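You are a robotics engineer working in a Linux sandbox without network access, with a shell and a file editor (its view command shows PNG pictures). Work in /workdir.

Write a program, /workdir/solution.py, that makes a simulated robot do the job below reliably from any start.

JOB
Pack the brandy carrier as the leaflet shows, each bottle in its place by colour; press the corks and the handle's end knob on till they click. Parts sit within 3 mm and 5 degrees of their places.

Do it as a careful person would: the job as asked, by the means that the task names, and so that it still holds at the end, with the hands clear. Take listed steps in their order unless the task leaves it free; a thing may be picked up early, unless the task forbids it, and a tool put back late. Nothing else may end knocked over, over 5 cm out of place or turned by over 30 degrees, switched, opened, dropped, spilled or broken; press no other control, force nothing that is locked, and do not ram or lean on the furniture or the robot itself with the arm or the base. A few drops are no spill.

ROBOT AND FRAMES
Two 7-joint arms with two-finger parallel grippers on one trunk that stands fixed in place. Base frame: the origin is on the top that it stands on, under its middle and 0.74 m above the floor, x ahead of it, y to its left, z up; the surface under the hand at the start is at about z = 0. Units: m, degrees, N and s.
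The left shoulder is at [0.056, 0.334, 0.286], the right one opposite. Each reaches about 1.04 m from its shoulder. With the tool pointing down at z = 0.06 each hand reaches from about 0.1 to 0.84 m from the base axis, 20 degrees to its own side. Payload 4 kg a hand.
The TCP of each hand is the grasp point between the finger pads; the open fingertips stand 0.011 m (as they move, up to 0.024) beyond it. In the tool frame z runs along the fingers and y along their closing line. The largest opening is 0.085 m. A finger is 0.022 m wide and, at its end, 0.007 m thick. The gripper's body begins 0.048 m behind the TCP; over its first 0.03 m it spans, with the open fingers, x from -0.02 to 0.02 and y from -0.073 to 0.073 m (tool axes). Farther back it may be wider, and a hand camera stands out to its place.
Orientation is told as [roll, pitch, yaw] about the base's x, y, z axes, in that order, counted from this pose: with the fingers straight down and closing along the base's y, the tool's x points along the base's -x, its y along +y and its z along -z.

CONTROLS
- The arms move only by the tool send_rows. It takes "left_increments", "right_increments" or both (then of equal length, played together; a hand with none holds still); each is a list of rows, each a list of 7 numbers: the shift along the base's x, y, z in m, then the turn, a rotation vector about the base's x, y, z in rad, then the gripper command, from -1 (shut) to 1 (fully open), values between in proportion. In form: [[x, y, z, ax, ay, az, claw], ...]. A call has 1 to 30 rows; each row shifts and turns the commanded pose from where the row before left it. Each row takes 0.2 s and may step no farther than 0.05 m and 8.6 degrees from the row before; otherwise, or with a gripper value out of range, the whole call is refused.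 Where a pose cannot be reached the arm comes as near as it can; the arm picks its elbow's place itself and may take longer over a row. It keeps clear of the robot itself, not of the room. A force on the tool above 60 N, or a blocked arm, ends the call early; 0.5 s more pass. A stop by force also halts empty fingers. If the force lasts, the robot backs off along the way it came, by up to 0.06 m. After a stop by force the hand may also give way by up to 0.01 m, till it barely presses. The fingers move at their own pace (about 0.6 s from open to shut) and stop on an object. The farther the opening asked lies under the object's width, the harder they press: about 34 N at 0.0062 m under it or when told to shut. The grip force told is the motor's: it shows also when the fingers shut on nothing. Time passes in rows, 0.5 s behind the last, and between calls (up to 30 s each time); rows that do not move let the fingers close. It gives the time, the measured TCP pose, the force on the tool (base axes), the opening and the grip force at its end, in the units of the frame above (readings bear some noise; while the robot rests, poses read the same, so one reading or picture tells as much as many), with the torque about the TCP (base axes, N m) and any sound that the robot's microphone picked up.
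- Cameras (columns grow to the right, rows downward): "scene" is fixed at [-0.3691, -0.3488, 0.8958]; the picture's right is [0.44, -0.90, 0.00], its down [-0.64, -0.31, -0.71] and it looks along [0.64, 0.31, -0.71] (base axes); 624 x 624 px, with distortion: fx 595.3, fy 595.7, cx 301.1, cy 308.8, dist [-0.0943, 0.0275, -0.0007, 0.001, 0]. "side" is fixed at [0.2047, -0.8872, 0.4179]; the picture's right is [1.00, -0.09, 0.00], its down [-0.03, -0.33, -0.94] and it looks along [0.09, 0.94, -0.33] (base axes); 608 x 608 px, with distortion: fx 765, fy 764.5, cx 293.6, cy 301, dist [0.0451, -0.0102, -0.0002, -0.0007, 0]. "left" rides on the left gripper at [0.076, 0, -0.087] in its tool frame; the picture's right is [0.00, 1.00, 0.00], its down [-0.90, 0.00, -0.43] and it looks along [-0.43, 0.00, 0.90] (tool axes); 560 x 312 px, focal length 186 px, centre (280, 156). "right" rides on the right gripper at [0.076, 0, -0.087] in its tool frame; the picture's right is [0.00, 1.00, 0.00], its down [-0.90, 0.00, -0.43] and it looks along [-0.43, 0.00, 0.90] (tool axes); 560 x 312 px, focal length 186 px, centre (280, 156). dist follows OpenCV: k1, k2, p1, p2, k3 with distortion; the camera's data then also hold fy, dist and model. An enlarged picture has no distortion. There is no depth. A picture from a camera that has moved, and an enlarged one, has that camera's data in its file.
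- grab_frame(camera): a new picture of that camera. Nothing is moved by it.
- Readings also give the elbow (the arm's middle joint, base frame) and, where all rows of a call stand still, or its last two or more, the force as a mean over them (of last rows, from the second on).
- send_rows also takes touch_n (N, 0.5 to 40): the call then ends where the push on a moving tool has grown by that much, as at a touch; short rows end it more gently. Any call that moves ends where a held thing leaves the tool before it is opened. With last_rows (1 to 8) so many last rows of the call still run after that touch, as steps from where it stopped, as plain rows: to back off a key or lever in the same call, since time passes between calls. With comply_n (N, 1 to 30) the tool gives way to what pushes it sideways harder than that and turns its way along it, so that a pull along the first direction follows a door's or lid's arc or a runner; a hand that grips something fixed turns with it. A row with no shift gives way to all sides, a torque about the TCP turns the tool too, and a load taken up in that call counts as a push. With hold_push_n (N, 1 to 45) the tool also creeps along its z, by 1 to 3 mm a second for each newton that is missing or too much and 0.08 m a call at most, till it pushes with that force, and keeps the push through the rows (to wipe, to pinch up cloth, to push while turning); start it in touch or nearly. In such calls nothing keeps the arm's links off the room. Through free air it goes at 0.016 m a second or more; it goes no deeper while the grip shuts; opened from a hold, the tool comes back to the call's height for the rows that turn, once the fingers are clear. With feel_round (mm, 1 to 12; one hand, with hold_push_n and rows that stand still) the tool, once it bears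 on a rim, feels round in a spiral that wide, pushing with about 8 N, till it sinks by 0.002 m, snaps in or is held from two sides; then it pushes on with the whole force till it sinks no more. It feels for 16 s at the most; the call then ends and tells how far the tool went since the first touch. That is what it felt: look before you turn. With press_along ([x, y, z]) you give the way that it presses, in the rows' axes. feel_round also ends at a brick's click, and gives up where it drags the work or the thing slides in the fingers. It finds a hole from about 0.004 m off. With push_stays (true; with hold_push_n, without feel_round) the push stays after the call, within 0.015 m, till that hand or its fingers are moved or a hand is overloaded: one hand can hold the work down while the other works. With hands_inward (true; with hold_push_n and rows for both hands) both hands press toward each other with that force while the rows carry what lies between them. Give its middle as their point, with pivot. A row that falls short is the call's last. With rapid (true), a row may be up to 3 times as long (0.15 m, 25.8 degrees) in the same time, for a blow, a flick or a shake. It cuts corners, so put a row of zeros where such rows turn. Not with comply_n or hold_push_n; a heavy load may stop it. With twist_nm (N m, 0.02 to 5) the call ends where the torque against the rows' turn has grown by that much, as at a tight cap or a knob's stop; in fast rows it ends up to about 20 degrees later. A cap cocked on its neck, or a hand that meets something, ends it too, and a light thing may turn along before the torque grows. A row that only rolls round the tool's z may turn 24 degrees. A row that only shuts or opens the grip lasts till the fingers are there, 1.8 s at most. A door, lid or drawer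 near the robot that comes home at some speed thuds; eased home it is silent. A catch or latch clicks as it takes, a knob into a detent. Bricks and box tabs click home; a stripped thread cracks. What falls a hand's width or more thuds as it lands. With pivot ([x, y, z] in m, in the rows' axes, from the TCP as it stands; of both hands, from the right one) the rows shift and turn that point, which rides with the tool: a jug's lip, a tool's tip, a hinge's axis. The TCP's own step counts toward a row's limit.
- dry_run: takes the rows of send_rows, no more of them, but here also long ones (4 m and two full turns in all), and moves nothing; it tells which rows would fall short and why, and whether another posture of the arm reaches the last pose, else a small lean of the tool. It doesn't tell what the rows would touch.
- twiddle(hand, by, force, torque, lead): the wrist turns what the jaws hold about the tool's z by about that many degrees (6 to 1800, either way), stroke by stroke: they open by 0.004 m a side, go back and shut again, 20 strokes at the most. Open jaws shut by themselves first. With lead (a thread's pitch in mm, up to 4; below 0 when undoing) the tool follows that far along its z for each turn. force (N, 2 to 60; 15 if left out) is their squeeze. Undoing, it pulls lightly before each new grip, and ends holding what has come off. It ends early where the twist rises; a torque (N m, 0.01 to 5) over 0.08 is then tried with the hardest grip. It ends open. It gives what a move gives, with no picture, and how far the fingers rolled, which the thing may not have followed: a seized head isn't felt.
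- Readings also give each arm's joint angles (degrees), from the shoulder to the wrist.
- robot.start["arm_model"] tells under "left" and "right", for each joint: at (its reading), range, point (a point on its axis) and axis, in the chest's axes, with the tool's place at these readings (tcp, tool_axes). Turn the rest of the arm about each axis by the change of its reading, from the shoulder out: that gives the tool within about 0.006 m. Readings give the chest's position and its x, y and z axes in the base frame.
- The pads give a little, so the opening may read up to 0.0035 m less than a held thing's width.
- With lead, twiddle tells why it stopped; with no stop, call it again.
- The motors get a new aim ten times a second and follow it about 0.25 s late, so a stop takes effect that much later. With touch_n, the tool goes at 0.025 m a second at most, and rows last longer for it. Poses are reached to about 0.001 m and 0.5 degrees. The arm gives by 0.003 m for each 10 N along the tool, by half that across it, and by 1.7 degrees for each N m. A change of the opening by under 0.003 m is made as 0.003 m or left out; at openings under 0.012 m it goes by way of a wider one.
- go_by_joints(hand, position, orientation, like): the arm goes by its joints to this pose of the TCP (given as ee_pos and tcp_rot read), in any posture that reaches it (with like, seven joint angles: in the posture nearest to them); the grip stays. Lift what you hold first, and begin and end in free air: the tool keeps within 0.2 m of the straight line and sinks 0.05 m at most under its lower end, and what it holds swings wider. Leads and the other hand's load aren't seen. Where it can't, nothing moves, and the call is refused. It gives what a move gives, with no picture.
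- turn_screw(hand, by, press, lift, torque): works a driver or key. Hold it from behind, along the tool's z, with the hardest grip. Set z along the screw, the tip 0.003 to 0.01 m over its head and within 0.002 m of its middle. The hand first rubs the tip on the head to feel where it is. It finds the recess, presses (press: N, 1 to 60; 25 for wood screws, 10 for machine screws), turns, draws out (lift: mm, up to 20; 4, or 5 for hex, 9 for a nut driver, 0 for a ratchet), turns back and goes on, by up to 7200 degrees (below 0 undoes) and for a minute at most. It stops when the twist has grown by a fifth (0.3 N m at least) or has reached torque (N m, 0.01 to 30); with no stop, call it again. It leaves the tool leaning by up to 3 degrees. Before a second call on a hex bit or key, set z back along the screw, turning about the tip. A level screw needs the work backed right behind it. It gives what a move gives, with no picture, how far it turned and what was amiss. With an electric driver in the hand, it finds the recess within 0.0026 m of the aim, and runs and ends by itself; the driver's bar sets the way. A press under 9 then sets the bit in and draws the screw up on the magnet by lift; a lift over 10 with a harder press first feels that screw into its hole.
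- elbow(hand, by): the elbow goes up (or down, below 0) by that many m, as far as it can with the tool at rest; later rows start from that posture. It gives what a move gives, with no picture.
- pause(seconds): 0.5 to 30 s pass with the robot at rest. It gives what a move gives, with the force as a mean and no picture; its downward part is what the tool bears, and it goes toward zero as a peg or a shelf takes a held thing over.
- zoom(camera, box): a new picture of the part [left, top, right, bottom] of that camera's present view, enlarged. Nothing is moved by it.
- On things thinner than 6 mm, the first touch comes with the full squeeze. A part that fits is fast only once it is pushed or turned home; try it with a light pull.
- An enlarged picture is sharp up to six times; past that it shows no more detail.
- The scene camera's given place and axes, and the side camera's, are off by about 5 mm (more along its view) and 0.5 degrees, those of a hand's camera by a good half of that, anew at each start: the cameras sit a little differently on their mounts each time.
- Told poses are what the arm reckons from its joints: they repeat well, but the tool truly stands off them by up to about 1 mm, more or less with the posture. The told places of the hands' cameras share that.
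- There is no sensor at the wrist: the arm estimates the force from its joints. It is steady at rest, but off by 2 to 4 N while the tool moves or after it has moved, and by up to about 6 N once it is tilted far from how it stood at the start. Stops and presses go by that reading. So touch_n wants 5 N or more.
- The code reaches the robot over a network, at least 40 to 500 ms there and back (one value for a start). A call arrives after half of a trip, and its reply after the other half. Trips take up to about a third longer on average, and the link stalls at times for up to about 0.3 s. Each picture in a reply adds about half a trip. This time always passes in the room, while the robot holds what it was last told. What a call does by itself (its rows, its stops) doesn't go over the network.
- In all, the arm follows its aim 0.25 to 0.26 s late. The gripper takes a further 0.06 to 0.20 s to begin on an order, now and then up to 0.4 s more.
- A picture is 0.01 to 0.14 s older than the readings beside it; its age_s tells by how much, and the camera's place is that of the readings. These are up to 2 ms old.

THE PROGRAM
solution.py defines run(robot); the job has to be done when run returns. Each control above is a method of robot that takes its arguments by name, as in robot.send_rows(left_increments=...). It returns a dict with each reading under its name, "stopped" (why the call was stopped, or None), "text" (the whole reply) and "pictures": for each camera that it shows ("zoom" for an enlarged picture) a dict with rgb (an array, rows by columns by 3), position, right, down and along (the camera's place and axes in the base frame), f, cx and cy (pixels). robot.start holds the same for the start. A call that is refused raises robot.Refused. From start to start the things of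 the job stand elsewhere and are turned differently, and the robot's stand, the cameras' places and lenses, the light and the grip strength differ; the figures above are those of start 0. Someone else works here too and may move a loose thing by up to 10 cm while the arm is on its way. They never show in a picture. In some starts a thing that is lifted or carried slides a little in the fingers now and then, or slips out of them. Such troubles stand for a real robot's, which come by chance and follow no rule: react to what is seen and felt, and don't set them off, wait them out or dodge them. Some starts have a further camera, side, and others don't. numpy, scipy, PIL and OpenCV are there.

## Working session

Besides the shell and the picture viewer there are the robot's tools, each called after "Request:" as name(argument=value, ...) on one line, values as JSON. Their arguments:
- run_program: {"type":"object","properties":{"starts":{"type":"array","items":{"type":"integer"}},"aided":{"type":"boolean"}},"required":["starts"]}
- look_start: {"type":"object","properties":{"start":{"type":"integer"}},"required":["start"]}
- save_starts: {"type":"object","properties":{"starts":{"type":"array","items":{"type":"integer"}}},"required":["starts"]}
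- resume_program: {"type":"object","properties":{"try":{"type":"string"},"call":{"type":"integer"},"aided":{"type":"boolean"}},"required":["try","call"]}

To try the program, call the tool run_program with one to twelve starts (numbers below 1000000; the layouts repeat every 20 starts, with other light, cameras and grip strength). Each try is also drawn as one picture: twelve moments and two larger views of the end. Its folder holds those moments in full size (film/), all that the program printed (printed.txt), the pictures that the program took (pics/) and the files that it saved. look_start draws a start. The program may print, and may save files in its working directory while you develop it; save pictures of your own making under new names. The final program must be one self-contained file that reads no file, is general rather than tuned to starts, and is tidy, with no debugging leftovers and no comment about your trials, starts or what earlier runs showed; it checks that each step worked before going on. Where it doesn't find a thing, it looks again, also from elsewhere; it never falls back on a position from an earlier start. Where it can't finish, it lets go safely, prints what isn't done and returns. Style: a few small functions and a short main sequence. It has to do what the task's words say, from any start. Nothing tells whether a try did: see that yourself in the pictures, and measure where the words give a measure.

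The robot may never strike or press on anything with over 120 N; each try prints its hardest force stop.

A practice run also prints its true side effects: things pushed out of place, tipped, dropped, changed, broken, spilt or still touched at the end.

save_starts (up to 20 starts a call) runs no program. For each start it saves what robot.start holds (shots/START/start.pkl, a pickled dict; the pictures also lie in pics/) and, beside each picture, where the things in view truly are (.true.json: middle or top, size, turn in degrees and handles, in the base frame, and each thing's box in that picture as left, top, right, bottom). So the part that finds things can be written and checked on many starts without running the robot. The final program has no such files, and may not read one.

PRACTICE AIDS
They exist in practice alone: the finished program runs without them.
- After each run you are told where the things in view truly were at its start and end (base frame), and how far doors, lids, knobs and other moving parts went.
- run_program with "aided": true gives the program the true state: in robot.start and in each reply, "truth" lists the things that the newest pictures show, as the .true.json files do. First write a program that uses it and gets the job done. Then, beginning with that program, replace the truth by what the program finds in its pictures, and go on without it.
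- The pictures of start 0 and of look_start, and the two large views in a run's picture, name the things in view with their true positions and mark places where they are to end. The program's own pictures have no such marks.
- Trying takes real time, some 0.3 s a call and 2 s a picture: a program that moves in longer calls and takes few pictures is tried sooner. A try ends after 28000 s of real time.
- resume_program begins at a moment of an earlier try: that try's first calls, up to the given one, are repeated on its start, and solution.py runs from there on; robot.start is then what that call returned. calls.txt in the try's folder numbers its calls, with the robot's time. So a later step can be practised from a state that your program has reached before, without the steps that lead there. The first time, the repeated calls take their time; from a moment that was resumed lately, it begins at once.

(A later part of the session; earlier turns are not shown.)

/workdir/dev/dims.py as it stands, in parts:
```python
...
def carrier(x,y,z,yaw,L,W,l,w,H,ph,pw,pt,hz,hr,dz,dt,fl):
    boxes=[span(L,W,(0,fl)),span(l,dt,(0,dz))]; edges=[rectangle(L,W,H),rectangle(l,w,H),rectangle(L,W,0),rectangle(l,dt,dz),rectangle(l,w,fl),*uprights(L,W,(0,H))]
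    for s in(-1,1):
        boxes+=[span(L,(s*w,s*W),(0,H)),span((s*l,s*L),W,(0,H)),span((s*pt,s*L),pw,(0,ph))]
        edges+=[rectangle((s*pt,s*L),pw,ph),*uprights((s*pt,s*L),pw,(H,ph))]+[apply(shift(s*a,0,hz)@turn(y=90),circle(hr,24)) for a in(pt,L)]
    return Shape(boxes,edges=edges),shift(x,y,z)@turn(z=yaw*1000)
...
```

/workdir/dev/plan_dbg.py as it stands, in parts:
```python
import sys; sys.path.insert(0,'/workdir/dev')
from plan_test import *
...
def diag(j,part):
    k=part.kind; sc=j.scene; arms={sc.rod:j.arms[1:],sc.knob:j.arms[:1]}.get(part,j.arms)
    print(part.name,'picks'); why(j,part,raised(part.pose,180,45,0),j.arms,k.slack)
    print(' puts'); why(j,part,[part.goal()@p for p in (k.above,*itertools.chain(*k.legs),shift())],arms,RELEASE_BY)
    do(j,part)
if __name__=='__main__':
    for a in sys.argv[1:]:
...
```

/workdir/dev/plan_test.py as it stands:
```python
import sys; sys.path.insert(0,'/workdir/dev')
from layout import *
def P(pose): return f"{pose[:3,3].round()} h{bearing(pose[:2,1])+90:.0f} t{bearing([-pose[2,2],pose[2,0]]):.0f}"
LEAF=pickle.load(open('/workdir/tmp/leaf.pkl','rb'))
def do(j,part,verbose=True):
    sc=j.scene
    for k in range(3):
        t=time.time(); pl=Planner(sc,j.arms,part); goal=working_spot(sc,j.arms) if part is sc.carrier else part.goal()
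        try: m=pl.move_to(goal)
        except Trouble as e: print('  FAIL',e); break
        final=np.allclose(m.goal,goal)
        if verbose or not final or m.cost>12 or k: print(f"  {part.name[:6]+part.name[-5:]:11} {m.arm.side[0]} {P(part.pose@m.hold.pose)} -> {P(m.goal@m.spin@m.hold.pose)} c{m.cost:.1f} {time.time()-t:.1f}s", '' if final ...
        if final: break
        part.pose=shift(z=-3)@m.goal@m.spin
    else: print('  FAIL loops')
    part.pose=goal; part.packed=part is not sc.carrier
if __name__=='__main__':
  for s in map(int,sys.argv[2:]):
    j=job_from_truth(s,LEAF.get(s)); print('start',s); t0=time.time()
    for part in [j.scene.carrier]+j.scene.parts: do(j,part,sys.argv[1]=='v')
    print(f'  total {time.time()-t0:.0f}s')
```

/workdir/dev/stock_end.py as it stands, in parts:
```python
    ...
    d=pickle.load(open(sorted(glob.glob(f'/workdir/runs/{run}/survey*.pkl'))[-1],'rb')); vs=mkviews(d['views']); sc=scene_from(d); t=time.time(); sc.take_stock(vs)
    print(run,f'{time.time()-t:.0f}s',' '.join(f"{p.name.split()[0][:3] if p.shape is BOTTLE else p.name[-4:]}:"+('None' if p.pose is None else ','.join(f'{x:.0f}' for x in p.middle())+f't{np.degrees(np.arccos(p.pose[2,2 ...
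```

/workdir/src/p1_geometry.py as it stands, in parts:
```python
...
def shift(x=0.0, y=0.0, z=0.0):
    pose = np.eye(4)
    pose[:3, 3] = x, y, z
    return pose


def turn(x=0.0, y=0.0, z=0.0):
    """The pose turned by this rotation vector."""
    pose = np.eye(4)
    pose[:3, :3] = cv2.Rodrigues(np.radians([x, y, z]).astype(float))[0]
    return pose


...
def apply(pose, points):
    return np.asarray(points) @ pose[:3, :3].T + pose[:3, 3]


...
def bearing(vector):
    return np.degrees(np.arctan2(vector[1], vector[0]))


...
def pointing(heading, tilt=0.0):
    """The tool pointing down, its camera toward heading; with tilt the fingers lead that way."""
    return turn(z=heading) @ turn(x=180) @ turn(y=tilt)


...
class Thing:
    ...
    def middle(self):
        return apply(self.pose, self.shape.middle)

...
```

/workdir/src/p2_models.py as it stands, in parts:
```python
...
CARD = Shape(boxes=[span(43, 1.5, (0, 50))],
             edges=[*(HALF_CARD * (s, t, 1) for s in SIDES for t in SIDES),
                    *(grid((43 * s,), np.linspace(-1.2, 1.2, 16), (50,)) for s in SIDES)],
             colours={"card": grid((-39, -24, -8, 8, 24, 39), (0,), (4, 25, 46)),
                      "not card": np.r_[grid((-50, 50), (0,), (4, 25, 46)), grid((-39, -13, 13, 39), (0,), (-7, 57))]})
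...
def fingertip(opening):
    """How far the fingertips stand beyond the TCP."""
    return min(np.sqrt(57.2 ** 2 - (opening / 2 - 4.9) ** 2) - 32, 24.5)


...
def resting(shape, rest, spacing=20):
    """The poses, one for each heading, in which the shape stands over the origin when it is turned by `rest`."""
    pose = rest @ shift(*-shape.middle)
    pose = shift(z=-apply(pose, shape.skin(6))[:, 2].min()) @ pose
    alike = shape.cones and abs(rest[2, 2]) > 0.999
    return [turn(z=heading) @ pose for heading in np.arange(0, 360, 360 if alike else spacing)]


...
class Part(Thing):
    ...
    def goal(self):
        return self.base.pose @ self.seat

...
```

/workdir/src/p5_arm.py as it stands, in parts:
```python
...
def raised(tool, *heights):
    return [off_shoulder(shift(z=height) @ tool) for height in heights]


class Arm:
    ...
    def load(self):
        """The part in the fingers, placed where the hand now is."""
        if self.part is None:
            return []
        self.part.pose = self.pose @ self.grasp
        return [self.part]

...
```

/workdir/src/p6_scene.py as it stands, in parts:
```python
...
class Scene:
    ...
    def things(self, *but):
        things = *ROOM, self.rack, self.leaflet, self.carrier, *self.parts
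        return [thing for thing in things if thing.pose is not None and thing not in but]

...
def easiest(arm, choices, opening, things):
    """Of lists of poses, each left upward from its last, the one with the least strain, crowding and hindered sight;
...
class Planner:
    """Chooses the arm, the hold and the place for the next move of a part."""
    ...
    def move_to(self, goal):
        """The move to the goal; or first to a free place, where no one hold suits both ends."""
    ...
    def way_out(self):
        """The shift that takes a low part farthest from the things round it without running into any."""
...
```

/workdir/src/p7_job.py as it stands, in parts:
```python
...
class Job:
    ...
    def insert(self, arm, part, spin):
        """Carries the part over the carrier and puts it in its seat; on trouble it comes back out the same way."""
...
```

Request:
resume_program(try="014_start115", call=76)

```text
start 115: the program ran to its end; ended at 1213 s after 313 calls; force stops 0; side effects: none; picture: runs/016_start115/film.png
truly, at the start (base frame, m): bottle carrier middle [0.255, 0.047, 0.085], turned 153.0 degrees; divider card middle [0.37, -0.125, 0.029], turned 0.0 degrees; divider card middle [0.37, -0.175, 0.029], turned 0.0 degrees; plum brandy bottle middle [0.395, 0.419, 0.059], turned -117.0 degrees; quince brandy bottle middle [0.275, 0.379, 0.059], turned 155.0 degrees; sage brandy bottle middle [0.123, 0.176, 0.059], turned -64.0 degrees; cherry liqueur bottle middle [0.385, 0.345, 0.059], turned -88.0 degrees; walnut liqueur bottle middle [0.418, 0.207, 0.059], turned -32.0 degrees; fig brandy bottle middle [0.185, 0.336, 0.059], turned 149.0 degrees; handle rod middle [0.451, -0.25, 0.026], turned 0.0 degrees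; cork middle [0.372, -0.26, 0.013], turned 7.0 degrees; cork middle [0.186, -0.236, 0.01], turned -33.0 degrees; cork middle [0.542, -0.2, 0.013], turned 97.0 degrees; cork middle [0.406, -0.005, 0.013], turned 60.0 degrees; cork middle [0.303, 0.211, 0.013], turned -28.0 degrees; cork middle [0.599, -0.127, 0.013], turned -29.0 degrees
truly, at the end (base frame, m): bottle carrier middle [0.303, 0.018, 0.086], turned -80.0 degrees; divider card middle [0.348, -0.074, 0.002], turned 10.0 degrees; divider card middle [0.3, 0.04, 0.034], turned 10.0 degrees; plum brandy bottle middle [0.395, 0.419, 0.059], turned -117.0 degrees; quince brandy bottle middle [0.275, 0.379, 0.059], turned 155.0 degrees; sage brandy bottle middle [0.123, 0.176, 0.059], turned -64.0 degrees; cherry liqueur bottle middle [0.385, 0.345, 0.059], turned -88.0 degrees; walnut liqueur bottle middle [0.418, 0.207, 0.059], turned -32.0 degrees; fig brandy bottle middle [0.185, 0.336, 0.059], turned 149.0 degrees; handle rod middle [0.451, -0.25, 0.026], turned 0.0 degrees; cork middle [0.372, -0.26, 0.013], turned 7.0 degrees; cork middle [0.186, -0.236, 0.01], turned -33.0 degrees; cork middle [0.542, -0.2, 0.013], turned 97.0 degrees; cork middle [0.406, -0.005, 0.013], turned 60.0 degrees; cork middle [0.303, 0.211, 0.013], turned -28.0 degrees; cork middle [0.599, -0.127, 0.013], turned -29.0 degrees
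Trouble: the left card is not where it was
Trouble: the left card is not to be seen
Trouble: no hold suits the left card
Trouble: there is no room round the left card
Trouble: there is no room round the left card
Trouble: there is no room round the left card
Trouble: there is no room round the left card
Stopping: gave up on the left card. Not done: left card, right card, red bottle, black bottle, blue bottle, purple bottle, yellow bottle, green bottle, red bottle's cork, black bottle's cork, blue bottle's cork, purple bottle's cork, yellow bottle's cork, green bottle's cork, handle rod, end knob
```

```bash
cd /workdir && grep -n "" runs/016_start115/log.txt | grep -v "fit[0-9]* hand\|unwind" | sed -n 28,175p | cut -c1-210 | grep -v " n[0-9][0-9]  -> \| n1  -> " | head -90
```

```text
34:  plan2 right pick [303.9  -9.4 165.4] h-1.2 t0.0 put [300.  -10.  166.5] h0.0 t0.0 c0.1 cpu 0.0
35:take right carrier 
39:  fit7 carrier share 0.70 d[-3.28  1.58  2.72  0.    0.    0.25] at [302.1   62.18   1.66] yaw -91.0 cpu 0.4
40:  331.9 r n3 {'touch_n': 7} -> [300.6  -8.  167.6] h-0.8 t-0.1 err[-0.3 -0.2 -0.6 -0.2  0.1  0.2] F[-1.  1.  0.] w32.4 g0 e43   
42:set_down right 
44:  fit8 carrier share 0.79 d[ 0.79 -0.22  0.32 -0.45 -0.22  0.16] at [301.29  58.2   29.75] yaw -90.2 cpu 0.3
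45:  fit9 carrier share 0.88 d[ 1.76 -0.17  0.36 -0.46 -0.53 -0.11] at [301.04  58.11  29.7 ] yaw -89.9 cpu 0.3
46:  339.1 r n2 {'touch_n': 7} -> [299.3 -10.1 167.2] h0.0 t-0.0 err[ 0.4  0.1 11.   0.2  0.1 -0.2] F[-1.  0. -1.] w8.1 g25 e43  stopped in row 1: the force on the tool changed by as mu 
47:release right
50:  fit10 carrier share 0.68 d[-0.31 -0.36  1.39  0.    0.    0.03] at [299.64  60.31   1.39] yaw -90.0 cpu 0.3
51:  fit11 carrier share 0.68 d[-0.31 -0.36  1.38  0.    0.    0.02] at [299.64  60.31   1.38] yaw -90.0 cpu 0.4
52:pack left card
53:fetch left card
54:move_to 
55:  plan3 right pick [ 391.3 -172.    59.9] h0.0 t-15.0 put [323.9  82.8  65.3] h0.0 t-15.0 c3.5 cpu 0.3
56:take right left card 
59:  fit12 left card share 0.50 d[ 4.76 -1.88 -0.04  0.    0.    0.47] at [ 371.76 -173.88    3.96] yaw 0.5 cpu 0.1
60:TROUBLE in take: the left card is not where it was
61:TROUBLE in fetch: the left card is not where it was
62:TROUBLE in pack: the left card is not where it was
63:recover left card
64:let_go
73:examine left card
79:  fit13 recognise left card [(0.45, 97, 178, [373.0, -97.0, 8.0]), (0.33, 120, 178, [367.0, -97.0, 27.0]), (0.33, 110, 178, [370.0, -97.0, 19.0]), (0.29, 78, 178, [375.0, -97.0, 6.0])] cpu 34
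80:  ->  [0.16, 0.25, 0.28] None
81:look_round
91:take_stock  left card
92:  fit14 carrier share 0.29 d[1.52 0.57 0.   0.   0.   1.6 ] at [300.52  58.46   0.  ] yaw -90.4 cpu 3.3
93:  stock4 [('carrier', [301.0, 58.0], 0), ('left card', [368.0, -105.0], 90), ('right card', [367.0, -122.0], 0), ('red bottle', [384.0, 348.0], 0), ('black bottle', [416.0, 204.0], 0), ('blue bottle', [188.0
94:examine left card
101:  fit15 recognise left card [(0.93, 91, 88, [367.0, -104.0, 3.0]), (0.93, 91, 88, [367.0, -104.0, 3.0]), (0.93, 91, 88, [367.0, -104.0, 3.0]), (0.93, 90, 88, [367.0, -104.0, 2.0])] cpu 44
102:  ->  [0.93, 0.93, 0.93] (array([368., -79.,   2.]), 'z', array([0.04, 1.  , 0.  ]), 'y', array([-0., -0.,  1.]))
103:pack left card
104:fetch left card
105:drag left card 
109:  533.1 l n1 {'touch_n': 7} -> [364.2 -85.   29.3] h240.1 t-14.9 err[-0.4  0.1  9.7 -0.1  0.  -0. ] F[-0.  0.  1.] w0.0 g15 e85  stopped in row 7: the force on the tool changed by as mu 
110:  536.7 l n1 {'hold_push_n': 10} -> [337.9 -56.   29. ] h240.0 t-14.5 err[ 5.5 -2.8 -0.3 -0.8 -0.6 -0.1] F[ 2. -3.  9.] w0.0 g15 e86   
111:  538.5 l n2  -> [328.8 -48.1  64.9] h240.0 t-15.3 err[-3.8  4.9 -7.4  0.7  0.6  0. ] F[-1.  1. -3.] w0.0 g20 e87   
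112:examine left card
119:  fit16 recognise left card [(0.35, 95, 101, [352.0, -96.0, -4.0]), (0.35, 95, 101, [353.0, -96.0, -4.0]), (0.33, 90, 86, [340.0, -79.0, 2.0]), (0.33, 90, 102, [355.0, -93.0, 2.0])] cpu 63
120:  ->  [0.33, 0.33, 0.3] None
121:TROUBLE in fetch: the left card is not to be seen
122:TROUBLE in pack: the left card is not to be seen
123:recover left card
124:let_go
133:look_round
143:take_stock  left card
144:  fit17 carrier share 0.35 d[ 2.41 -0.05  0.    0.    0.   -0.24] at [300.37  17.62   0.  ] yaw -80.2 cpu 3.7
145:  stock5 [('carrier', [300.0, 18.0], 0), ('left card', [339.0, -53.0], 90), ('right card', [367.0, -122.0], 0), ('red bottle', [388.0, 344.0], 0), ('black bottle', [416.0, 208.0], 0), ('blue bottle', [180.0
146:examine left card
153:  fit18 recognise left card [(0.86, 90, 100, [352.0, -97.0, 3.0]), (0.86, 90, 100, [352.0, -97.0, 3.0]), (0.79, 92, 100, [352.0, -96.0, 4.0]), (0.72, 93, 101, [352.0, -97.0, 4.0])] cpu 60
154:  ->  [0.86, 0.38, 0.79] (array([348., -72.,   3.]), 'z', array([-0.17,  0.99,  0.  ]), 'y', array([ 0., -0.,  1.]))
155:pack left card
156:fetch left card
157:drag left card 
158:drag left card 
159:drag left card 
160:drag left card 
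161:drag left card 
162:drag left card 
163:TROUBLE in fetch: no hold suits the left card
164:TROUBLE in pack: no hold suits the left card
165:recover left card
166:let_go
175:examine left card
181:  fit19 recognise left card [(0.75, 92, 100, [352.0, -100.0, 1.0]), (0.75, 92, 100, [352.0, -100.0, 1.0]), (0.75, 92, 100, [352.0, -100.0, 1.0]), (0.73, 91, 100, [352.0, -100.0, 1.0])] cpu 49
182:  ->  [0.73, 0.73, 0.75] (array([348., -76.,   1.]), 'z', array([-0.18,  0.98,  0.  ]), 'y', array([ 0., -0.,  1.]))
183:look_round
```

```bash
cd /workdir && cat > tmp/v3.py <<'E'
import sys,cv2,numpy as np
run=sys.argv[1]; ims=[cv2.imread(f'/workdir/runs/{run}/fit{int(n):03d}.jpg') for n in sys.argv[2:]]
h=max(i.shape[0] for i in ims); ims=[np.vstack([i,np.zeros((h-i.shape[0],*i.shape[1:]),np.uint8)]) for i in ims]
m=np.hstack(ims); k=min(1,1500/m.shape[1],1000/m.shape[0]); cv2.imwrite('/workdir/tmp/m.jpg',cv2.resize(m,None,fx=k,fy=k,interpolation=cv2.INTER_AREA))
E
python3 tmp/v3.py 016_start115 15 16 18; sed -n 104,113p runs/016_start115/log.txt | cut -c1-250; grep -h "carrier share" runs/014_start115/log.txt | cut -c1-120 | tail -3
```

```text
fetch left card
drag left card 
  518.9 r n31  -> [ 260.4 -489.8  379.7] h-40.4 t9.8 err[ 0.4  0.2 -0.3  0.4 -0.  -0.4] F[-0.  0.  0.] w85.2 g0 e36   
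  520.3 l n1  -> [259.8 490.  379.6] h40.2 t9.9 err[ 0.2  0.  -0.1  0.   0.   0. ] F[ 1. -2. -2.] w0.0 g20 e31   
  531.1 l n40  -> [364.6 -85.1  43.2] h240.1 t-15.0 err[ 0.2 -0.3  0.9  0.1  0.3  0.1] F[ 1. -1. -0.] w0.0 g20 e81   
  533.1 l n1 {'touch_n': 7} -> [364.2 -85.   29.3] h240.1 t-14.9 err[-0.4  0.1  9.7 -0.1  0.  -0. ] F[-0.  0.  1.] w0.0 g15 e85  stopped in row 7: the force on the tool changed by as mu 
  536.7 l n1 {'hold_push_n': 10} -> [337.9 -56.   29. ] h240.0 t-14.5 err[ 5.5 -2.8 -0.3 -0.8 -0.6 -0.1] F[ 2. -3.  9.] w0.0 g15 e86   
  538.5 l n2  -> [328.8 -48.1  64.9] h240.0 t-15.3 err[-3.8  4.9 -7.4  0.7  0.6  0. ] F[-1.  1. -3.] w0.0 g20 e87   
examine left card
  549.3 l n40  -> [260.3 489.5 380.2] h39.7 t9.9 err[ 0.3 -0.5  0.2 -0.1  0.1 -0.3] F[-0. -0. -2.] w0.0 g20 e36   
  fit27 carrier share 0.40 d[-1.83 -1.04  0.    0.    0.    0.97] at [303.02  61.87   0.  ] yaw -91.0 cpu 3.0
  fit28 carrier share 0.54 d[-1.65 -1.28  0.    0.    0.    0.98] at [302.78  61.7    0.  ] yaw -91.0 cpu 2.9
  fit29 carrier share 0.47 d[ 1.92 -1.09  0.    0.    0.    1.13] at [302.85  62.12   0.  ] yaw -90.9 cpu 3.2
```

View /workdir/tmp/m.jpg

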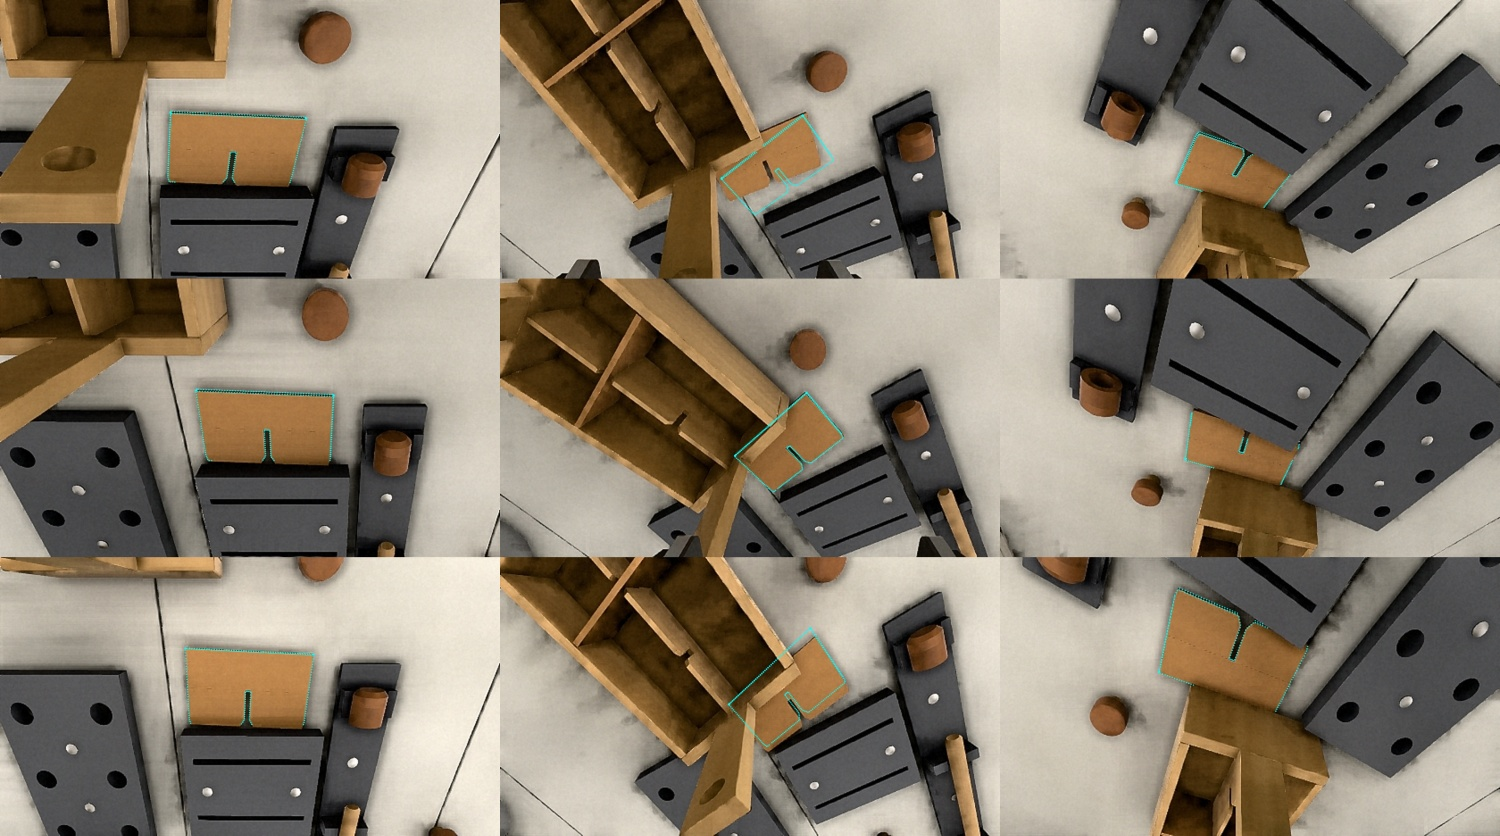

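```bash
cd /workdir && cat > dev/case_test.py <<'E'
"""case_test.py GLOB..: runs the fetch loop of the planner on recorded drop poses (tmp/cases)"""
import sys; sys.path.insert(0,'/workdir/dev')
from plan_dbg import *
def loadcase(f):
    d=pickle.load(open(f,'rb')); j=Job(R); sc=j.scene
    for a in j.arms: a.pose=a.rest
    sc.rack.pose,sc.leaflet.pose=d['fixed']
    for p,(n_,pose,packed) in zip([sc.carrier]+sc.parts,d['parts']): p.pose=pose
    part=[p for p in sc.parts if p.name==d['part']][0]
    for p in sc.parts[:sc.parts.index(part)]: p.packed=True; p.pose=p.goal()
    return j,part
def state(p): return f"{p.middle().round()} z{p.pose[2,2]:.2f} y{p.pose[2,1]:.2f}"
def fetch(j,part):
    sc=j.scene; out=[]
    for k in range(6):
        pl=Planner(sc,j.arms,part)
        try:
            if not pl.picks:
                step=pl.way_out(); top=shift(*part.middle()[:2],apply(part.pose,part.shape.corners)[:,2].max()+15)
                ch=[[shift(*step*s)@top@pointing(h,t)@shift(z=-fingertip(0)) for s in (0,.5,1)] for h in range(0,360,30) for t in (0,-15,15,-30,30)]
                c=min(easiest(a,ch,0,sc.things())[0] for a in j.arms); out.append(f"drag{step[:2].round()}c{c:.0f}")
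                if c==np.inf: return out+['FAIL']
                m=part.middle()+step
                if part.shape is CARD: part.pose=shift(m[0],m[1])@resting(CARD,turn(z=bearing(part.pose[:,0]))@turn(x=90))[0]
                else: part.pose=shift(*step)@part.pose
                continue
            m=pl.move_to(part.goal())
        except Trouble as e: return out+['FAIL '+str(e)]
        h=m.hold; out.append(f"{m.arm.side[0]}:w{h.width:.0f} t{bearing([-(part.pose@h.pose)[2,2],(part.pose@h.pose)[2,0]]):.0f} c{m.cost:.0f}")
        if np.allclose(m.goal,part.goal()): return out+['OK']
        part.pose=shift(z=-3)@m.goal@m.spin; out.append('=> '+state(part))
    return out+['FAIL loops']
if __name__=='__main__':
  for f in sorted(sum((glob.glob(f'/workdir/tmp/cases/{g}*.pkl') for g in sys.argv[1:]),[])):
    j,part=loadcase(f)
    if part.pose is None: print(f.split('/')[-1],'None'); continue
    t=time.time(); print(f.split('/')[-1][:-4],state(part),'|',*fetch(j,part),f'{time.time()-t:.0f}s',flush=True)
E
cat tmp/rec_all.txt | cut -c1-130; OMP_NUM_THREADS=1 timeout 550 python3 dev/case_test.py card rod
```

```text
200:11 [ 320. -102.   20.] t90 y0 | [ 320. -103.   20.] t90 b90 x-180 err 0.7 [0.93, 0.0, 0.99] 38s
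200:13 [320. -72.  43.] t0 y0 | [320. -72.  43.] t0 b0 x0 err 0.6 [0.85, 0.86, 0.82] 40s
201:11 [364.  52.  43.] t90 y-105 | [363.  53.  42.] t90 b4 x4 err 1.4 [0.75, 0.26, 0.45] 45s
201:13 [ 419. -125.   29.] t0 y0 | [ 419. -125.   28.] t0 b0 x-0 err 0.8 [0.85, 0.87, 0.88] 45s
202:13 [ 421. -204.   14.] t121 y0 | [ 420. -204.   16.] t121 b-90 x-0 err 1.9 [0.26, 0.0, 0.73] 48s
202:15 [414. -83.  11.] t112 y0 | [413. -84.  11.] t111 b90 x-180 err 1.0 [0.51, 0.0, 0.81] 46s
203:11 [454.  48.  10.] t90 y155 | [455.  47.  10.] t90 b65 x155 err 1.6 [0.43, 0.0, 0.87] 45s
203:13 [419. -25.  29.] t0 y0 | [418. -26.  29.] t1 b96 x0 err 1.0 [0.76, 0.86, 0.87] 42s
205:11 [ 368. -201.   20.] t90 y0 | [ 368. -202.   20.] t91 b90 x180 err 0.8 [0.84, 0.0, 0.96] 35s
205:13  | [ 370. -198.   24.] t88 b-90 x0 [0.57, 0.26, 0.76] 37s
206:11 [ 322. -202.   20.] t90 y0 | [ 322. -202.   20.] t90 b90 x-180 err 0.5 [0.85, 0.0, 0.95] 37s
206:13 [ 319. -175.   29.] t0 y0 | [ 319. -175.   31.] t0 b0 x1 err 1.6 [0.77, 0.81, 0.7] 39s
209:11 [ 538. -168.    2.] t90 y-179 | [ 538. -169.    2.] t90 b91 x-179 err 0.5 [0.92, 0.0, 0.94] 44s
209:13 [ 427. -243.   13.] t118 y0 | [ 427. -242.   15.] t118 b90 x-180 err 1.8 [0.45, 0.0, 0.75] 41s
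211:11 [ 421. -175.   29.] t0 y0 | [ 423. -176.   30.] t0 b0 x-0 err 2.3 [0.81, 0.85, 0.86] 41s
211:13 [393. -19.   2.] t90 y9 | [394. -20.   1.] t90 b99 x-171 err 1.9 [0.87, 0.0, 0.88] 44s
213:13 [ 421. -324.   29.] t5 y0 | [ 421. -324.   29.] t5 b88 x0 err 0.5 [0.38, 0.83, 0.87] 36s
213:15 [ 433. -199.    2.] t90 y16 | [ 432. -200.    2.] t90 b106 x-164 err 1.3 [0.81, 0.0, 0.85] 46s
214:11 [409.  26.   2.] t90 y10 | [410.  26.   1.] t90 b100 x-170 err 1.6 [0.91, 0.0, 0.91] 43s
214:13 [420. -75.  29.] t0 y0 | [421. -75.  32.] t0 b0 x0 err 2.8 [0.81, 0.84, 0.84] 43s
217:11 [365. -85.   2.] t90 y26 | [364. -85.   2.] t90 b116 x-154 err 0.6 [0.88, 0.0, 0.9] 42s
217:13 [ 420. -243.   43.] t0 y-36 | [ 420. -244.   44.] t0 b0 x144 err 1.0 [0.9, 0.0, 0.92] 36s
218:11 [ 418. -275.   29.] t0 y0 | [ 418. -275.   29.] t0 b-96 x-0 err 0.8 [0.76, 0.88, 0.89] 37s
218:13 [476. -79.   2.] t90 y0 | [476. -82.   1.] t90 b88 x178 err 3.0 [0.63, 0.0, 0.51] 42s
200:99 [ 487. -270.    9.] t92 y9 | [ 486. -270.    8.] t92 b92 x-88 err 1.4 [0.87, 0.0, 0.91] 22s
201:27 [ 490. -255.   26.] t92 y-166 | [ 491. -255.   27.] t92 b102 x-78 err 1.4 [0.82, 0.0, 0.86] 23s
202:101 [ 500. -259.   26.] t90 y0 | [ 503. -256.   42.] t102 b92 x-105 err 16.1 [0.51, 0.0, 0.61] 24s
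203:27 [ 516. -157.   20.] t84 y-160 | [ 515. -157.   23.] t82 b102 x87 err 3.4 [0.58, 0.0, 0.76] 31s
205:99 [ 467. -304.   20.] t84 y16 | [ 467. -304.   23.] t83 b104 x79 err 2.6 [0.49, 0.0, 0.76] 27s
206:27 [ 552. -322.    9.] t92 y5 | [ 552. -323.    9.] t92 b97 x-83 err 0.8 [0.84, 0.0, 0.82] 26s
209:89 [ 436. -307.   24.] t90 y179 | [ 437. -306.   26.] t92 b89 x-91 err 2.6 [0.75, 0.0, 0.83] 24s
211:28 [ 350. -101.    9.] t92 y-156 | [ 352. -101.    9.] t92 b94 x-86 err 1.6 [0.77, 0.0, 0.79] 29s
213:28 [ 426. -268.   39.] t110 y58 | [ 426. -268.   40.] t110 b86 x-102 err 0.7 [0.44, 0.0, 0.81] 32s
214:27 [ 387. -113.   44.] t67 y-63 | [ 388. -113.   46.] t66 b88 x85 err 2.5 [0.39, 0.0, 0.81] 32s
217:27 [ 490. -358.   31.] t90 y-179 | [ 490. -358.   32.] t90 b90 x165 err 1.3 [0.67, 0.0, 0.79] 25s
218:27 [ 443. -337.   19.] t84 y-53 | [ 444. -338.   24.] t82 b60 x10 err 5.3 [0.52, 0.0, 0.77] 25s
200:87 [270.  69.  11.] t65 y-11 | [270.  71.  10.] t64 b-78 x-78 err 2.0 [0.75, 0.44, 0.76] 26s
200:89 [381. 111.  12.] t90 y-156 | [381. 111.  13.] t90 b114 x114 err 0.6 [0.77, 0.33, 0.77] 26s
200:91 [ 413. -328.   13.] t180 y-155 | [ 412. -328.   15.] t179 b-122 x112 err 2.3 [0.48, 0.0, 0.73] 22s
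200:93 [405.  33.  13.] t180 y-111 | [405.  34.  15.] t179 b-144 x60 err 2.3 [0.43, 0.46, 0.71] 31s
200:95 [ 413. -328.   13.] t180 y-155 | None [0.38, 0.0, 0.48] 23s
200:97 [ 413. -328.   13.] t180 y-155 | None [0.37, 0.0, 0.43] 25s
202:89 [492. -57.  13.] t93 y-165 | [491. -59.  12.] t90 b104 x104 err 2.1 [0.57, 0.25, 0.57] 35s
202:91 [613. -71.  13.] t180 y-80 | None [0.43, 0.0, 0.52] 35s
202:93 [613. -71.  13.] t180 y-80 | [612. -71.  14.] t180 b0 x-180 err 1.0 [0.68, 0.35, 0.66] 31s
202:95 [ 279. -141.   29.] t65 y-66 | None [0.48, 0.0, 0.5] 32s
202:97 [ 144. -279.   13.] t180 y-42 | [ 145. -279.   14.] t165 b3 x174 err 1.2 [0.4, 0.43, 0.51] 34s
205:87 [393. 115.  13.] t180 y-171 | [394. 115.  14.] t172 b-44 x112 err 1.0 [0.43, 0.0, 0.58] 30s
205:89 [393. 115.  13.] t180 y-171 | None [0.0, 0.0, 0.0] 1s
205:91 [ 419. -325.   11.] t65 y95 | [ 418. -324.   10.] t64 b-69 x-69 err 1.7 [0.8, 0.0, 0.8] 22s
205:93 [393. 115.  13.] t180 y-171 | None [0.0, 0.0, 0.0] 1s
205:95 [ 115. -165.   13.] t180 y114 | [ 115. -165.   14.] t172 b99 x-64 err 1.0 [0.4, 0.0, 0.52] 26s
205:97 [423.  59.  11.] t65 y145 | [423.  58.  10.] t64 b37 x37 err 1.0 [0.77, 0.39, 0.79] 22s
209:77 [ 465. -206.   12.] t90 y-4 | [ 465. -208.   12.] t90 b86 x86 err 1.7 [0.6, 0.27, 0.61] 18s
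209:79 [ 599. -264.   13.] t180 y170 | [ 599. -264.   15.] t175 b110 x-67 err 2.2 [0.35, 0.0, 0.64] 19s
209:81 [ 599. -264.   13.] t180 y170 | None [0.0, 0.0, 0.0] 0s
209:83 [ 599. -264.   13.] t180 y170 | None [0.0, 0.0, 0.0] 0s
209:85 [ 599. -264.   13.] t180 y170 | None [0.0, 0.0, 0.0] 0s
209:87 [225.   8.  13.] t180 y7 | [225.   9.  14.] t178 b-39 x168 err 1.1 [0.36, 0.41, 0.65] 17s
201:15 [540. 207.  20.] t90 y-85 | [540. 207.  20.] t90 b5 x5 err 0.6 [0.87, 0.0, 0.87] 26s
201:17 [262.  83.  76.] t94 y-16 | None [0.44, 0.14, 0.44] 34s
201:19 [371. 267.  20.] t90 y168 | [371. 267.  20.] t90 b78 x78 err 0.3 [0.81, 0.0, 0.8] 22s
201:21 [476. 443.  20.] t90 y-166 | [476. 443.  19.] t90 b104 x104 err 0.8 [0.83, 0.0, 0.86] 22s
201:23 [324. 346.  20.] t90 y14 | [324. 347.  20.] t90 b104 x104 err 0.8 [0.73, 0.0, 0.74] 49s
201:25 [298. 274.  59.] t0 y61 | [298. 274.  58.] t0 b0 x-5 err 0.7 [0.69, 0.69, 0.7] 22s
203:15 [476. 412.  20.] t90 y-86 | [477. 412.  19.] t90 b4 x4 err 1.1 [0.83, 0.0, 0.85] 31s
203:17 [479. 261.  20.] t90 y88 | None [0.13, 0.0, 0.3] 32s
203:19 [400. 292.  20.] t90 y-11 | [400. 291.  19.] t90 b79 x79 err 1.5 [0.82, 0.0, 0.84] 27s
203:21 [361. 444.  59.] t0 y-92 | [362. 444.  59.] t0 b0 x-3 err 1.0 [0.72, 0.72, 0.72] 41s
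203:23 [146. 298.  20.] t90 y22 | [147. 298.  19.] t90 b-68 x-68 err 1.1 [0.75, 0.0, 0.77] 49s
card_200_11 [ 320. -103.   20.] z0.00 y1.00 | l:w50 t0 c53 => [520.  80.   2.] z0.00 y1.00 l:w50 t0 c51 => [520.  80.   2.] z0.00 y1.00 l:w50 t0 c51 => [520.  80.   2.] z0.00 y1.00 l:w50 t0 c51 => [520.  80.   2.] z0.00 y1.00 l:w50 t0 c51 => [520.  80.   2.] z0.00 y1.00 l:w50 t0 c51 => [520.  80.   2.] z0.00 y1.00 FAIL loops 20s
card_200_13 [320. -72.  43.] z1.00 y0.00 | r:w3 t-15 c4 OK 0s
card_201_11 [363.  53.  42.] z0.00 y0.00 | drag[ 32. -32.]c0 drag[ 74. -31.]c0 l:w50 t0 c53 => [520.  40.   2.] z0.00 y1.00 l:w50 t0 c51 => [520.  40.   2.] z0.00 y1.00 l:w50 t0 c51 => [520.  40.   2.] z0.00 y1.00 l:w50 t0 c51 => [520.  40.   2.] z0.00 y1.00 FAIL loops 11s
card_201_13 [ 419. -125.   28.] z1.00 y0.00 | r:w3 t-15 c3 OK 0s
card_202_13 [ 420. -204.   16.] z-0.52 y0.85 | drag[-17. -42.]c0 l:w50 t0 c60 => [440.   0.   2.] z0.00 y1.00 l:w50 t0 c51 => [440.   0.   2.] z0.00 y1.00 l:w50 t0 c51 => [440.   0.   2.] z0.00 y1.00 l:w50 t0 c51 => [440.   0.   2.] z0.00 y1.00 l:w50 t0 c51 => [440.   0.   2.] z0.00 y1.00 FAIL loops 17s
card_202_15 [413. -84.  11.] z-0.36 y0.93 | drag[-42.  17.]c0 drag[45. -0.]c0 drag[-45.   0.]c0 drag[45.  0.]c0 drag[-45.   0.]c0 drag[45.  0.]c0 FAIL loops 1s
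card_203_11 [455.  47.  10.] z-0.00 y0.98 | r:w50 t12 c63 => [ 600. -160.    2.] z0.00 y1.00 r:w50 t0 c51 => [ 600. -160.    2.] z0.00 y1.00 r:w50 t0 c51 => [ 600. -160.    2.] z0.00 y1.00 r:w50 t0 c51 => [ 600. -160.    2.] z0.00 y1.00 r:w50 t0 c51 => [ 600. -160.    2.] z0.00 y1.00 r:w50 t0 c51 => [ 600. -160.    2.] z0.00 y1.00 FAIL loops 15s
card_203_13 [418. -26.  29.] z1.00 y-0.01 | l:w3 t-15 c3 OK 0s
card_205_11 [ 368. -202.   20.] z-0.01 y1.00 | r:w50 t-0 c54 => [ 600. -200.    2.] z0.00 y1.00 r:w50 t0 c52 => [ 600. -200.    2.] z0.00 y1.00 r:w50 t0 c52 => [ 600. -200.    2.] z0.00 y1.00 r:w50 t0 c52 => [ 600. -200.    2.] z0.00 y1.00 r:w50 t0 c52 => [ 600. -200.    2.] z0.00 y1.00 r:w50 t0 c52 => [ 600. -200.    2.] z0.00 y1.00 FAIL loops 16s
card_205_13 [ 370. -198.   24.] z0.04 y1.00 | l:w50 t1 c56 => [240.   0.   2.] z0.00 y1.00 l:w50 t0 c53 => [240.   0.   2.] z0.00 y1.00 l:w50 t0 c53 => [240.   0.   2.] z0.00 y1.00 l:w50 t0 c53 => [240.   0.   2.] z0.00 y1.00 l:w50 t0 c53 => [240.   0.   2.] z0.00 y1.00 l:w50 t0 c53 => [240.   0.   2.] z0.00 y1.00 FAIL loops 15s
card_206_11 [ 322. -202.   20.] z0.00 y1.00 | l:w50 t0 c55 => [400.  80.   2.] z0.00 y1.00 l:w50 t0 c52 => [400.  80.   2.] z0.00 y1.00 l:w50 t0 c52 => [400.  80.   2.] z0.00 y1.00 l:w50 t0 c52 => [400.  80.   2.] z0.00 y1.00 l:w50 t0 c52 => [400.  80.   2.] z0.00 y1.00 l:w50 t0 c52 => [400.  80.   2.] z0.00 y1.00 FAIL loops 17s
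card_206_13 [ 319. -175.   31.] z1.00 y0.00 | r:w3 t-15 c4 OK 0s
card_209_11 [ 538. -169.    2.] z0.00 y1.00 | r:w50 t0 c50 => [ 520. -120.    2.] z0.00 y1.00 r:w50 t0 c51 => [ 520. -120.    2.] z0.00 y1.00 r:w50 t0 c51 => [ 520. -120.    2.] z0.00 y1.00 r:w50 t0 c51 => [ 520. -120.    2.] z0.00 y1.00 r:w50 t0 c51 => [ 520. -120.    2.] z0.00 y1.00 r:w50 t0 c51 => [ 520. -120.    2.] z0.00 y1.00 FAIL loops 16s
card_209_13 [ 427. -242.   15.] z-0.47 y0.88 | drag[-17.  42.]c0 drag[-42.  17.]c0 drag[ 42. -17.]c0 drag[-42.  17.]c0 drag[ 42. -17.]c0 drag[-42.  17.]c0 FAIL loops 2s
card_211_11 [ 423. -176.   30.] z1.00 y0.00 | r:w3 t-15 c4 OK 0s
card_211_13 [394. -20.   1.] z0.00 y1.00 | drag[ -0. -45.]c0 drag[-32.  32.]c0 drag[ 32. -32.]c0 drag[-32.  32.]c0 drag[ 32. -32.]c0 drag[-32.  32.]c0 FAIL loops 1s
card_213_13 [ 421. -324.   29.] z1.00 y-0.09 | r:w3 t-15 c5 OK 0s
card_213_15 [ 432. -200.    2.] z0.00 y1.00 | drag[74. 31.]c0 r:w50 t0 c51 => [ 560. -120.    2.] z0.00 y1.00 r:w50 t0 c51 => [ 560. -120.    2.] z0.00 y1.00 r:w50 t0 c51 => [ 560. -120.    2.] z0.00 y1.00 r:w50 t0 c51 => [ 560. -120.    2.] z0.00 y1.00 r:w50 t0 c51 => [ 560. -120.    2.] z0.00 y1.00 FAIL loops 14s
card_214_11 [410.  26.   1.] z0.00 y1.00 | r:w50 t0 c51 => [440.  40.   2.] z0.00 y1.00 r:w50 t0 c51 => [440.  40.   2.] z0.00 y1.00 r:w50 t0 c51 => [440.  40.   2.] z0.00 y1.00 r:w50 t0 c51 => [440.  40.   2.] z0.00 y1.00 r:w50 t0 c51 => [440.  40.   2.] z0.00 y1.00 r:w50 t0 c51 => [440.  40.   2.] z0.00 y1.00 FAIL loops 14s
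card_214_13 [421. -75.  32.] z1.00 y0.00 | r:w3 t-15 c4 OK 0s
card_217_11 [364. -85.   2.] z0.00 y1.00 | drag[ 32. -32.]c0 r:w50 t0 c52 => [ 600. -200.    2.] z0.00 y1.00 r:w50 t0 c51 => [ 600. -200.    2.] z0.00 y1.00 r:w50 t0 c51 => [ 600. -200.    2.] z0.00 y1.00 r:w50 t0 c51 => [ 600. -200.    2.] z0.00 y1.00 r:w50 t0 c51 => [ 600. -200.    2.] z0.00 y1.00 FAIL loops 12s
card_217_13 [ 420. -244.   44.] z1.00 y0.00 | l:w3 t15 c4 OK 0s
card_218_11 [ 418. -275.   29.] z1.00 y0.00 | r:w3 t-15 c5 OK 0s
card_218_13 [476. -82.   1.] z0.00 y1.00 | drag[ 32. -32.]c0 drag[-45.   0.]c0 l:w50 t45 c66 => [400. 160.  43.] z0.00 y-0.00 l:w50 t-45 c50 => [400. 160.  43.] z0.00 y-0.00 l:w50 t-45 c50 => [400. 160.  43.] z0.00 y-0.00 l:w50 t-45 c50 => [400. 160.  43.] z0.00 y-0.00 FAIL loops 12s
rod_200_99 [ 486. -270.    8.] z-0.03 y0.00 | r:w22 t-28 c6 OK 0s
rod_201_27 [ 491. -255.   27.] z-0.03 y0.00 | r:w22 t-18 c5 OK 0s
rod_202_101 [ 503. -256.   42.] z-0.20 y0.06 | r:w22 t-8 c4 OK 0s
rod_203_27 [ 515. -157.   23.] z0.15 y-0.04 | r:w22 t-28 c11 OK 0s
rod_205_99 [ 467. -304.   23.] z0.13 y-0.06 | r:w22 t-27 c10 OK 0s
rod_206_27 [ 552. -323.    9.] z-0.03 y0.00 | r:w22 t-18 c4 OK 0s
rod_209_89 [ 437. -306.   26.] z-0.03 y0.00 | r:w22 t-28 c3 OK 0s
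rod_211_28 [ 352. -101.    9.] z-0.03 y0.00 | drag[ -0. -45.]c0 r:w22 t-18 c7 OK 0s
rod_213_28 [ 426. -268.   40.] z-0.35 y0.04 | r:w22 t-10 c3 OK 0s
rod_214_27 [ 388. -113.   46.] z0.40 y-0.02 | r:w22 t-44 c11 OK 0s
rod_217_27 [ 490. -358.   32.] z0.01 y0.03 | r:w22 t-20 c5 OK 0s
rod_218_27 [ 444. -338.   24.] z0.13 y-0.16 | r:w22 t-28 c21 OK 0s
```

```bash
cd /workdir && pkill -f rec_test; pkill -f "for k in"; cat > tmp/v4.py <<'E'
import sys; sys.path.insert(0,'/workdir/dev')
from case_test import *
j,part=loadcase('/workdir/tmp/cases/card_214_11.pkl'); print(j.scene.carrier.pose[:3,3])
print('flat'); why(j,part,raised(part.pose,180,45,0),j.arms,24)
part.pose=shift(440,40)@resting(CARD,turn(y=90))[0]
diag(j,part)
E
OMP_NUM_THREADS=1 python3 tmp/v4.py
```

```text
[320.03 120.66  -0.84]
flat
   l hold9 [431.  30.  20.] h10 t0 strain 0.2 gap 4.3 table
   l hold10 [388.  22.  20.] h10 t0 strain 0.3 gap -2.8 carrier
   r hold9 [431.  30.  20.] h10 t0 strain 0.1 gap 4.3 table
   r hold10 [388.  22.  20.] h10 t0 strain 0.2 gap -2.8 carrier
left card picks
   l hold11 [440.  60.  85.] h270 t45 strain 4.0 gap 12.0 table
   r hold7 [406.  40.  82.] h180 t-45 strain 3.4 gap -3.6 carrier
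   r hold8 [406.  40.  82.] h0 t45 strain 5.2 gap -4.2 carrier
   r hold12 [440.  20.  85.] h-90 t-45 strain 3.1 gap 12.0 table
 puts
   l hold3 [344. 143.  63.] h-0 t-15 strain 0.0 gap 4.3 carrier
   l hold4 [345. 143.  62.] h-0 t-25 strain 0.0 gap 3.1 carrier
   l hold5 [360. 143.  67.] h-0 t-45 strain 0.5 gap -0.3 carrier
   r hold0 [344. 143.  63.] h180 t15 strain 1.7 gap 4.3 carrier
   r hold1 [345. 143.  63.] h180 t20 strain 1.9 gap 4.4 carrier
   r hold2 [345. 143.  62.] h180 t25 strain 2.3 gap 3.1 carrier
   r hold3 [344. 143.  63.] h-0 t-15 strain 0.8 gap 4.3 carrier
   r hold4 [345. 143.  62.] h-0 t-25 strain 1.3 gap 3.1 carrier
   r hold5 [281. 143.  67.] h180 t-45 strain 1.5 gap -0.3 carrier
   r hold6 [281. 143.  67.] h-0 t45 strain 2.8 gap -0.3 carrier
  left c card r [440.  20.  85.] h-90 t-45 -> [ 254. -294.   88.] h-45 t-45 c54.6 2.4s VIA
  left c card r [ 264. -256.   82.] h45 t-45 -> [468.  12.  62.] h135 t45 c9.1 0.6s VIA
  left c card l [457.  23.  56.] h-45 t-15 -> [344. 143.  63.] h-0 t-15 c3.5 0.3s 
```

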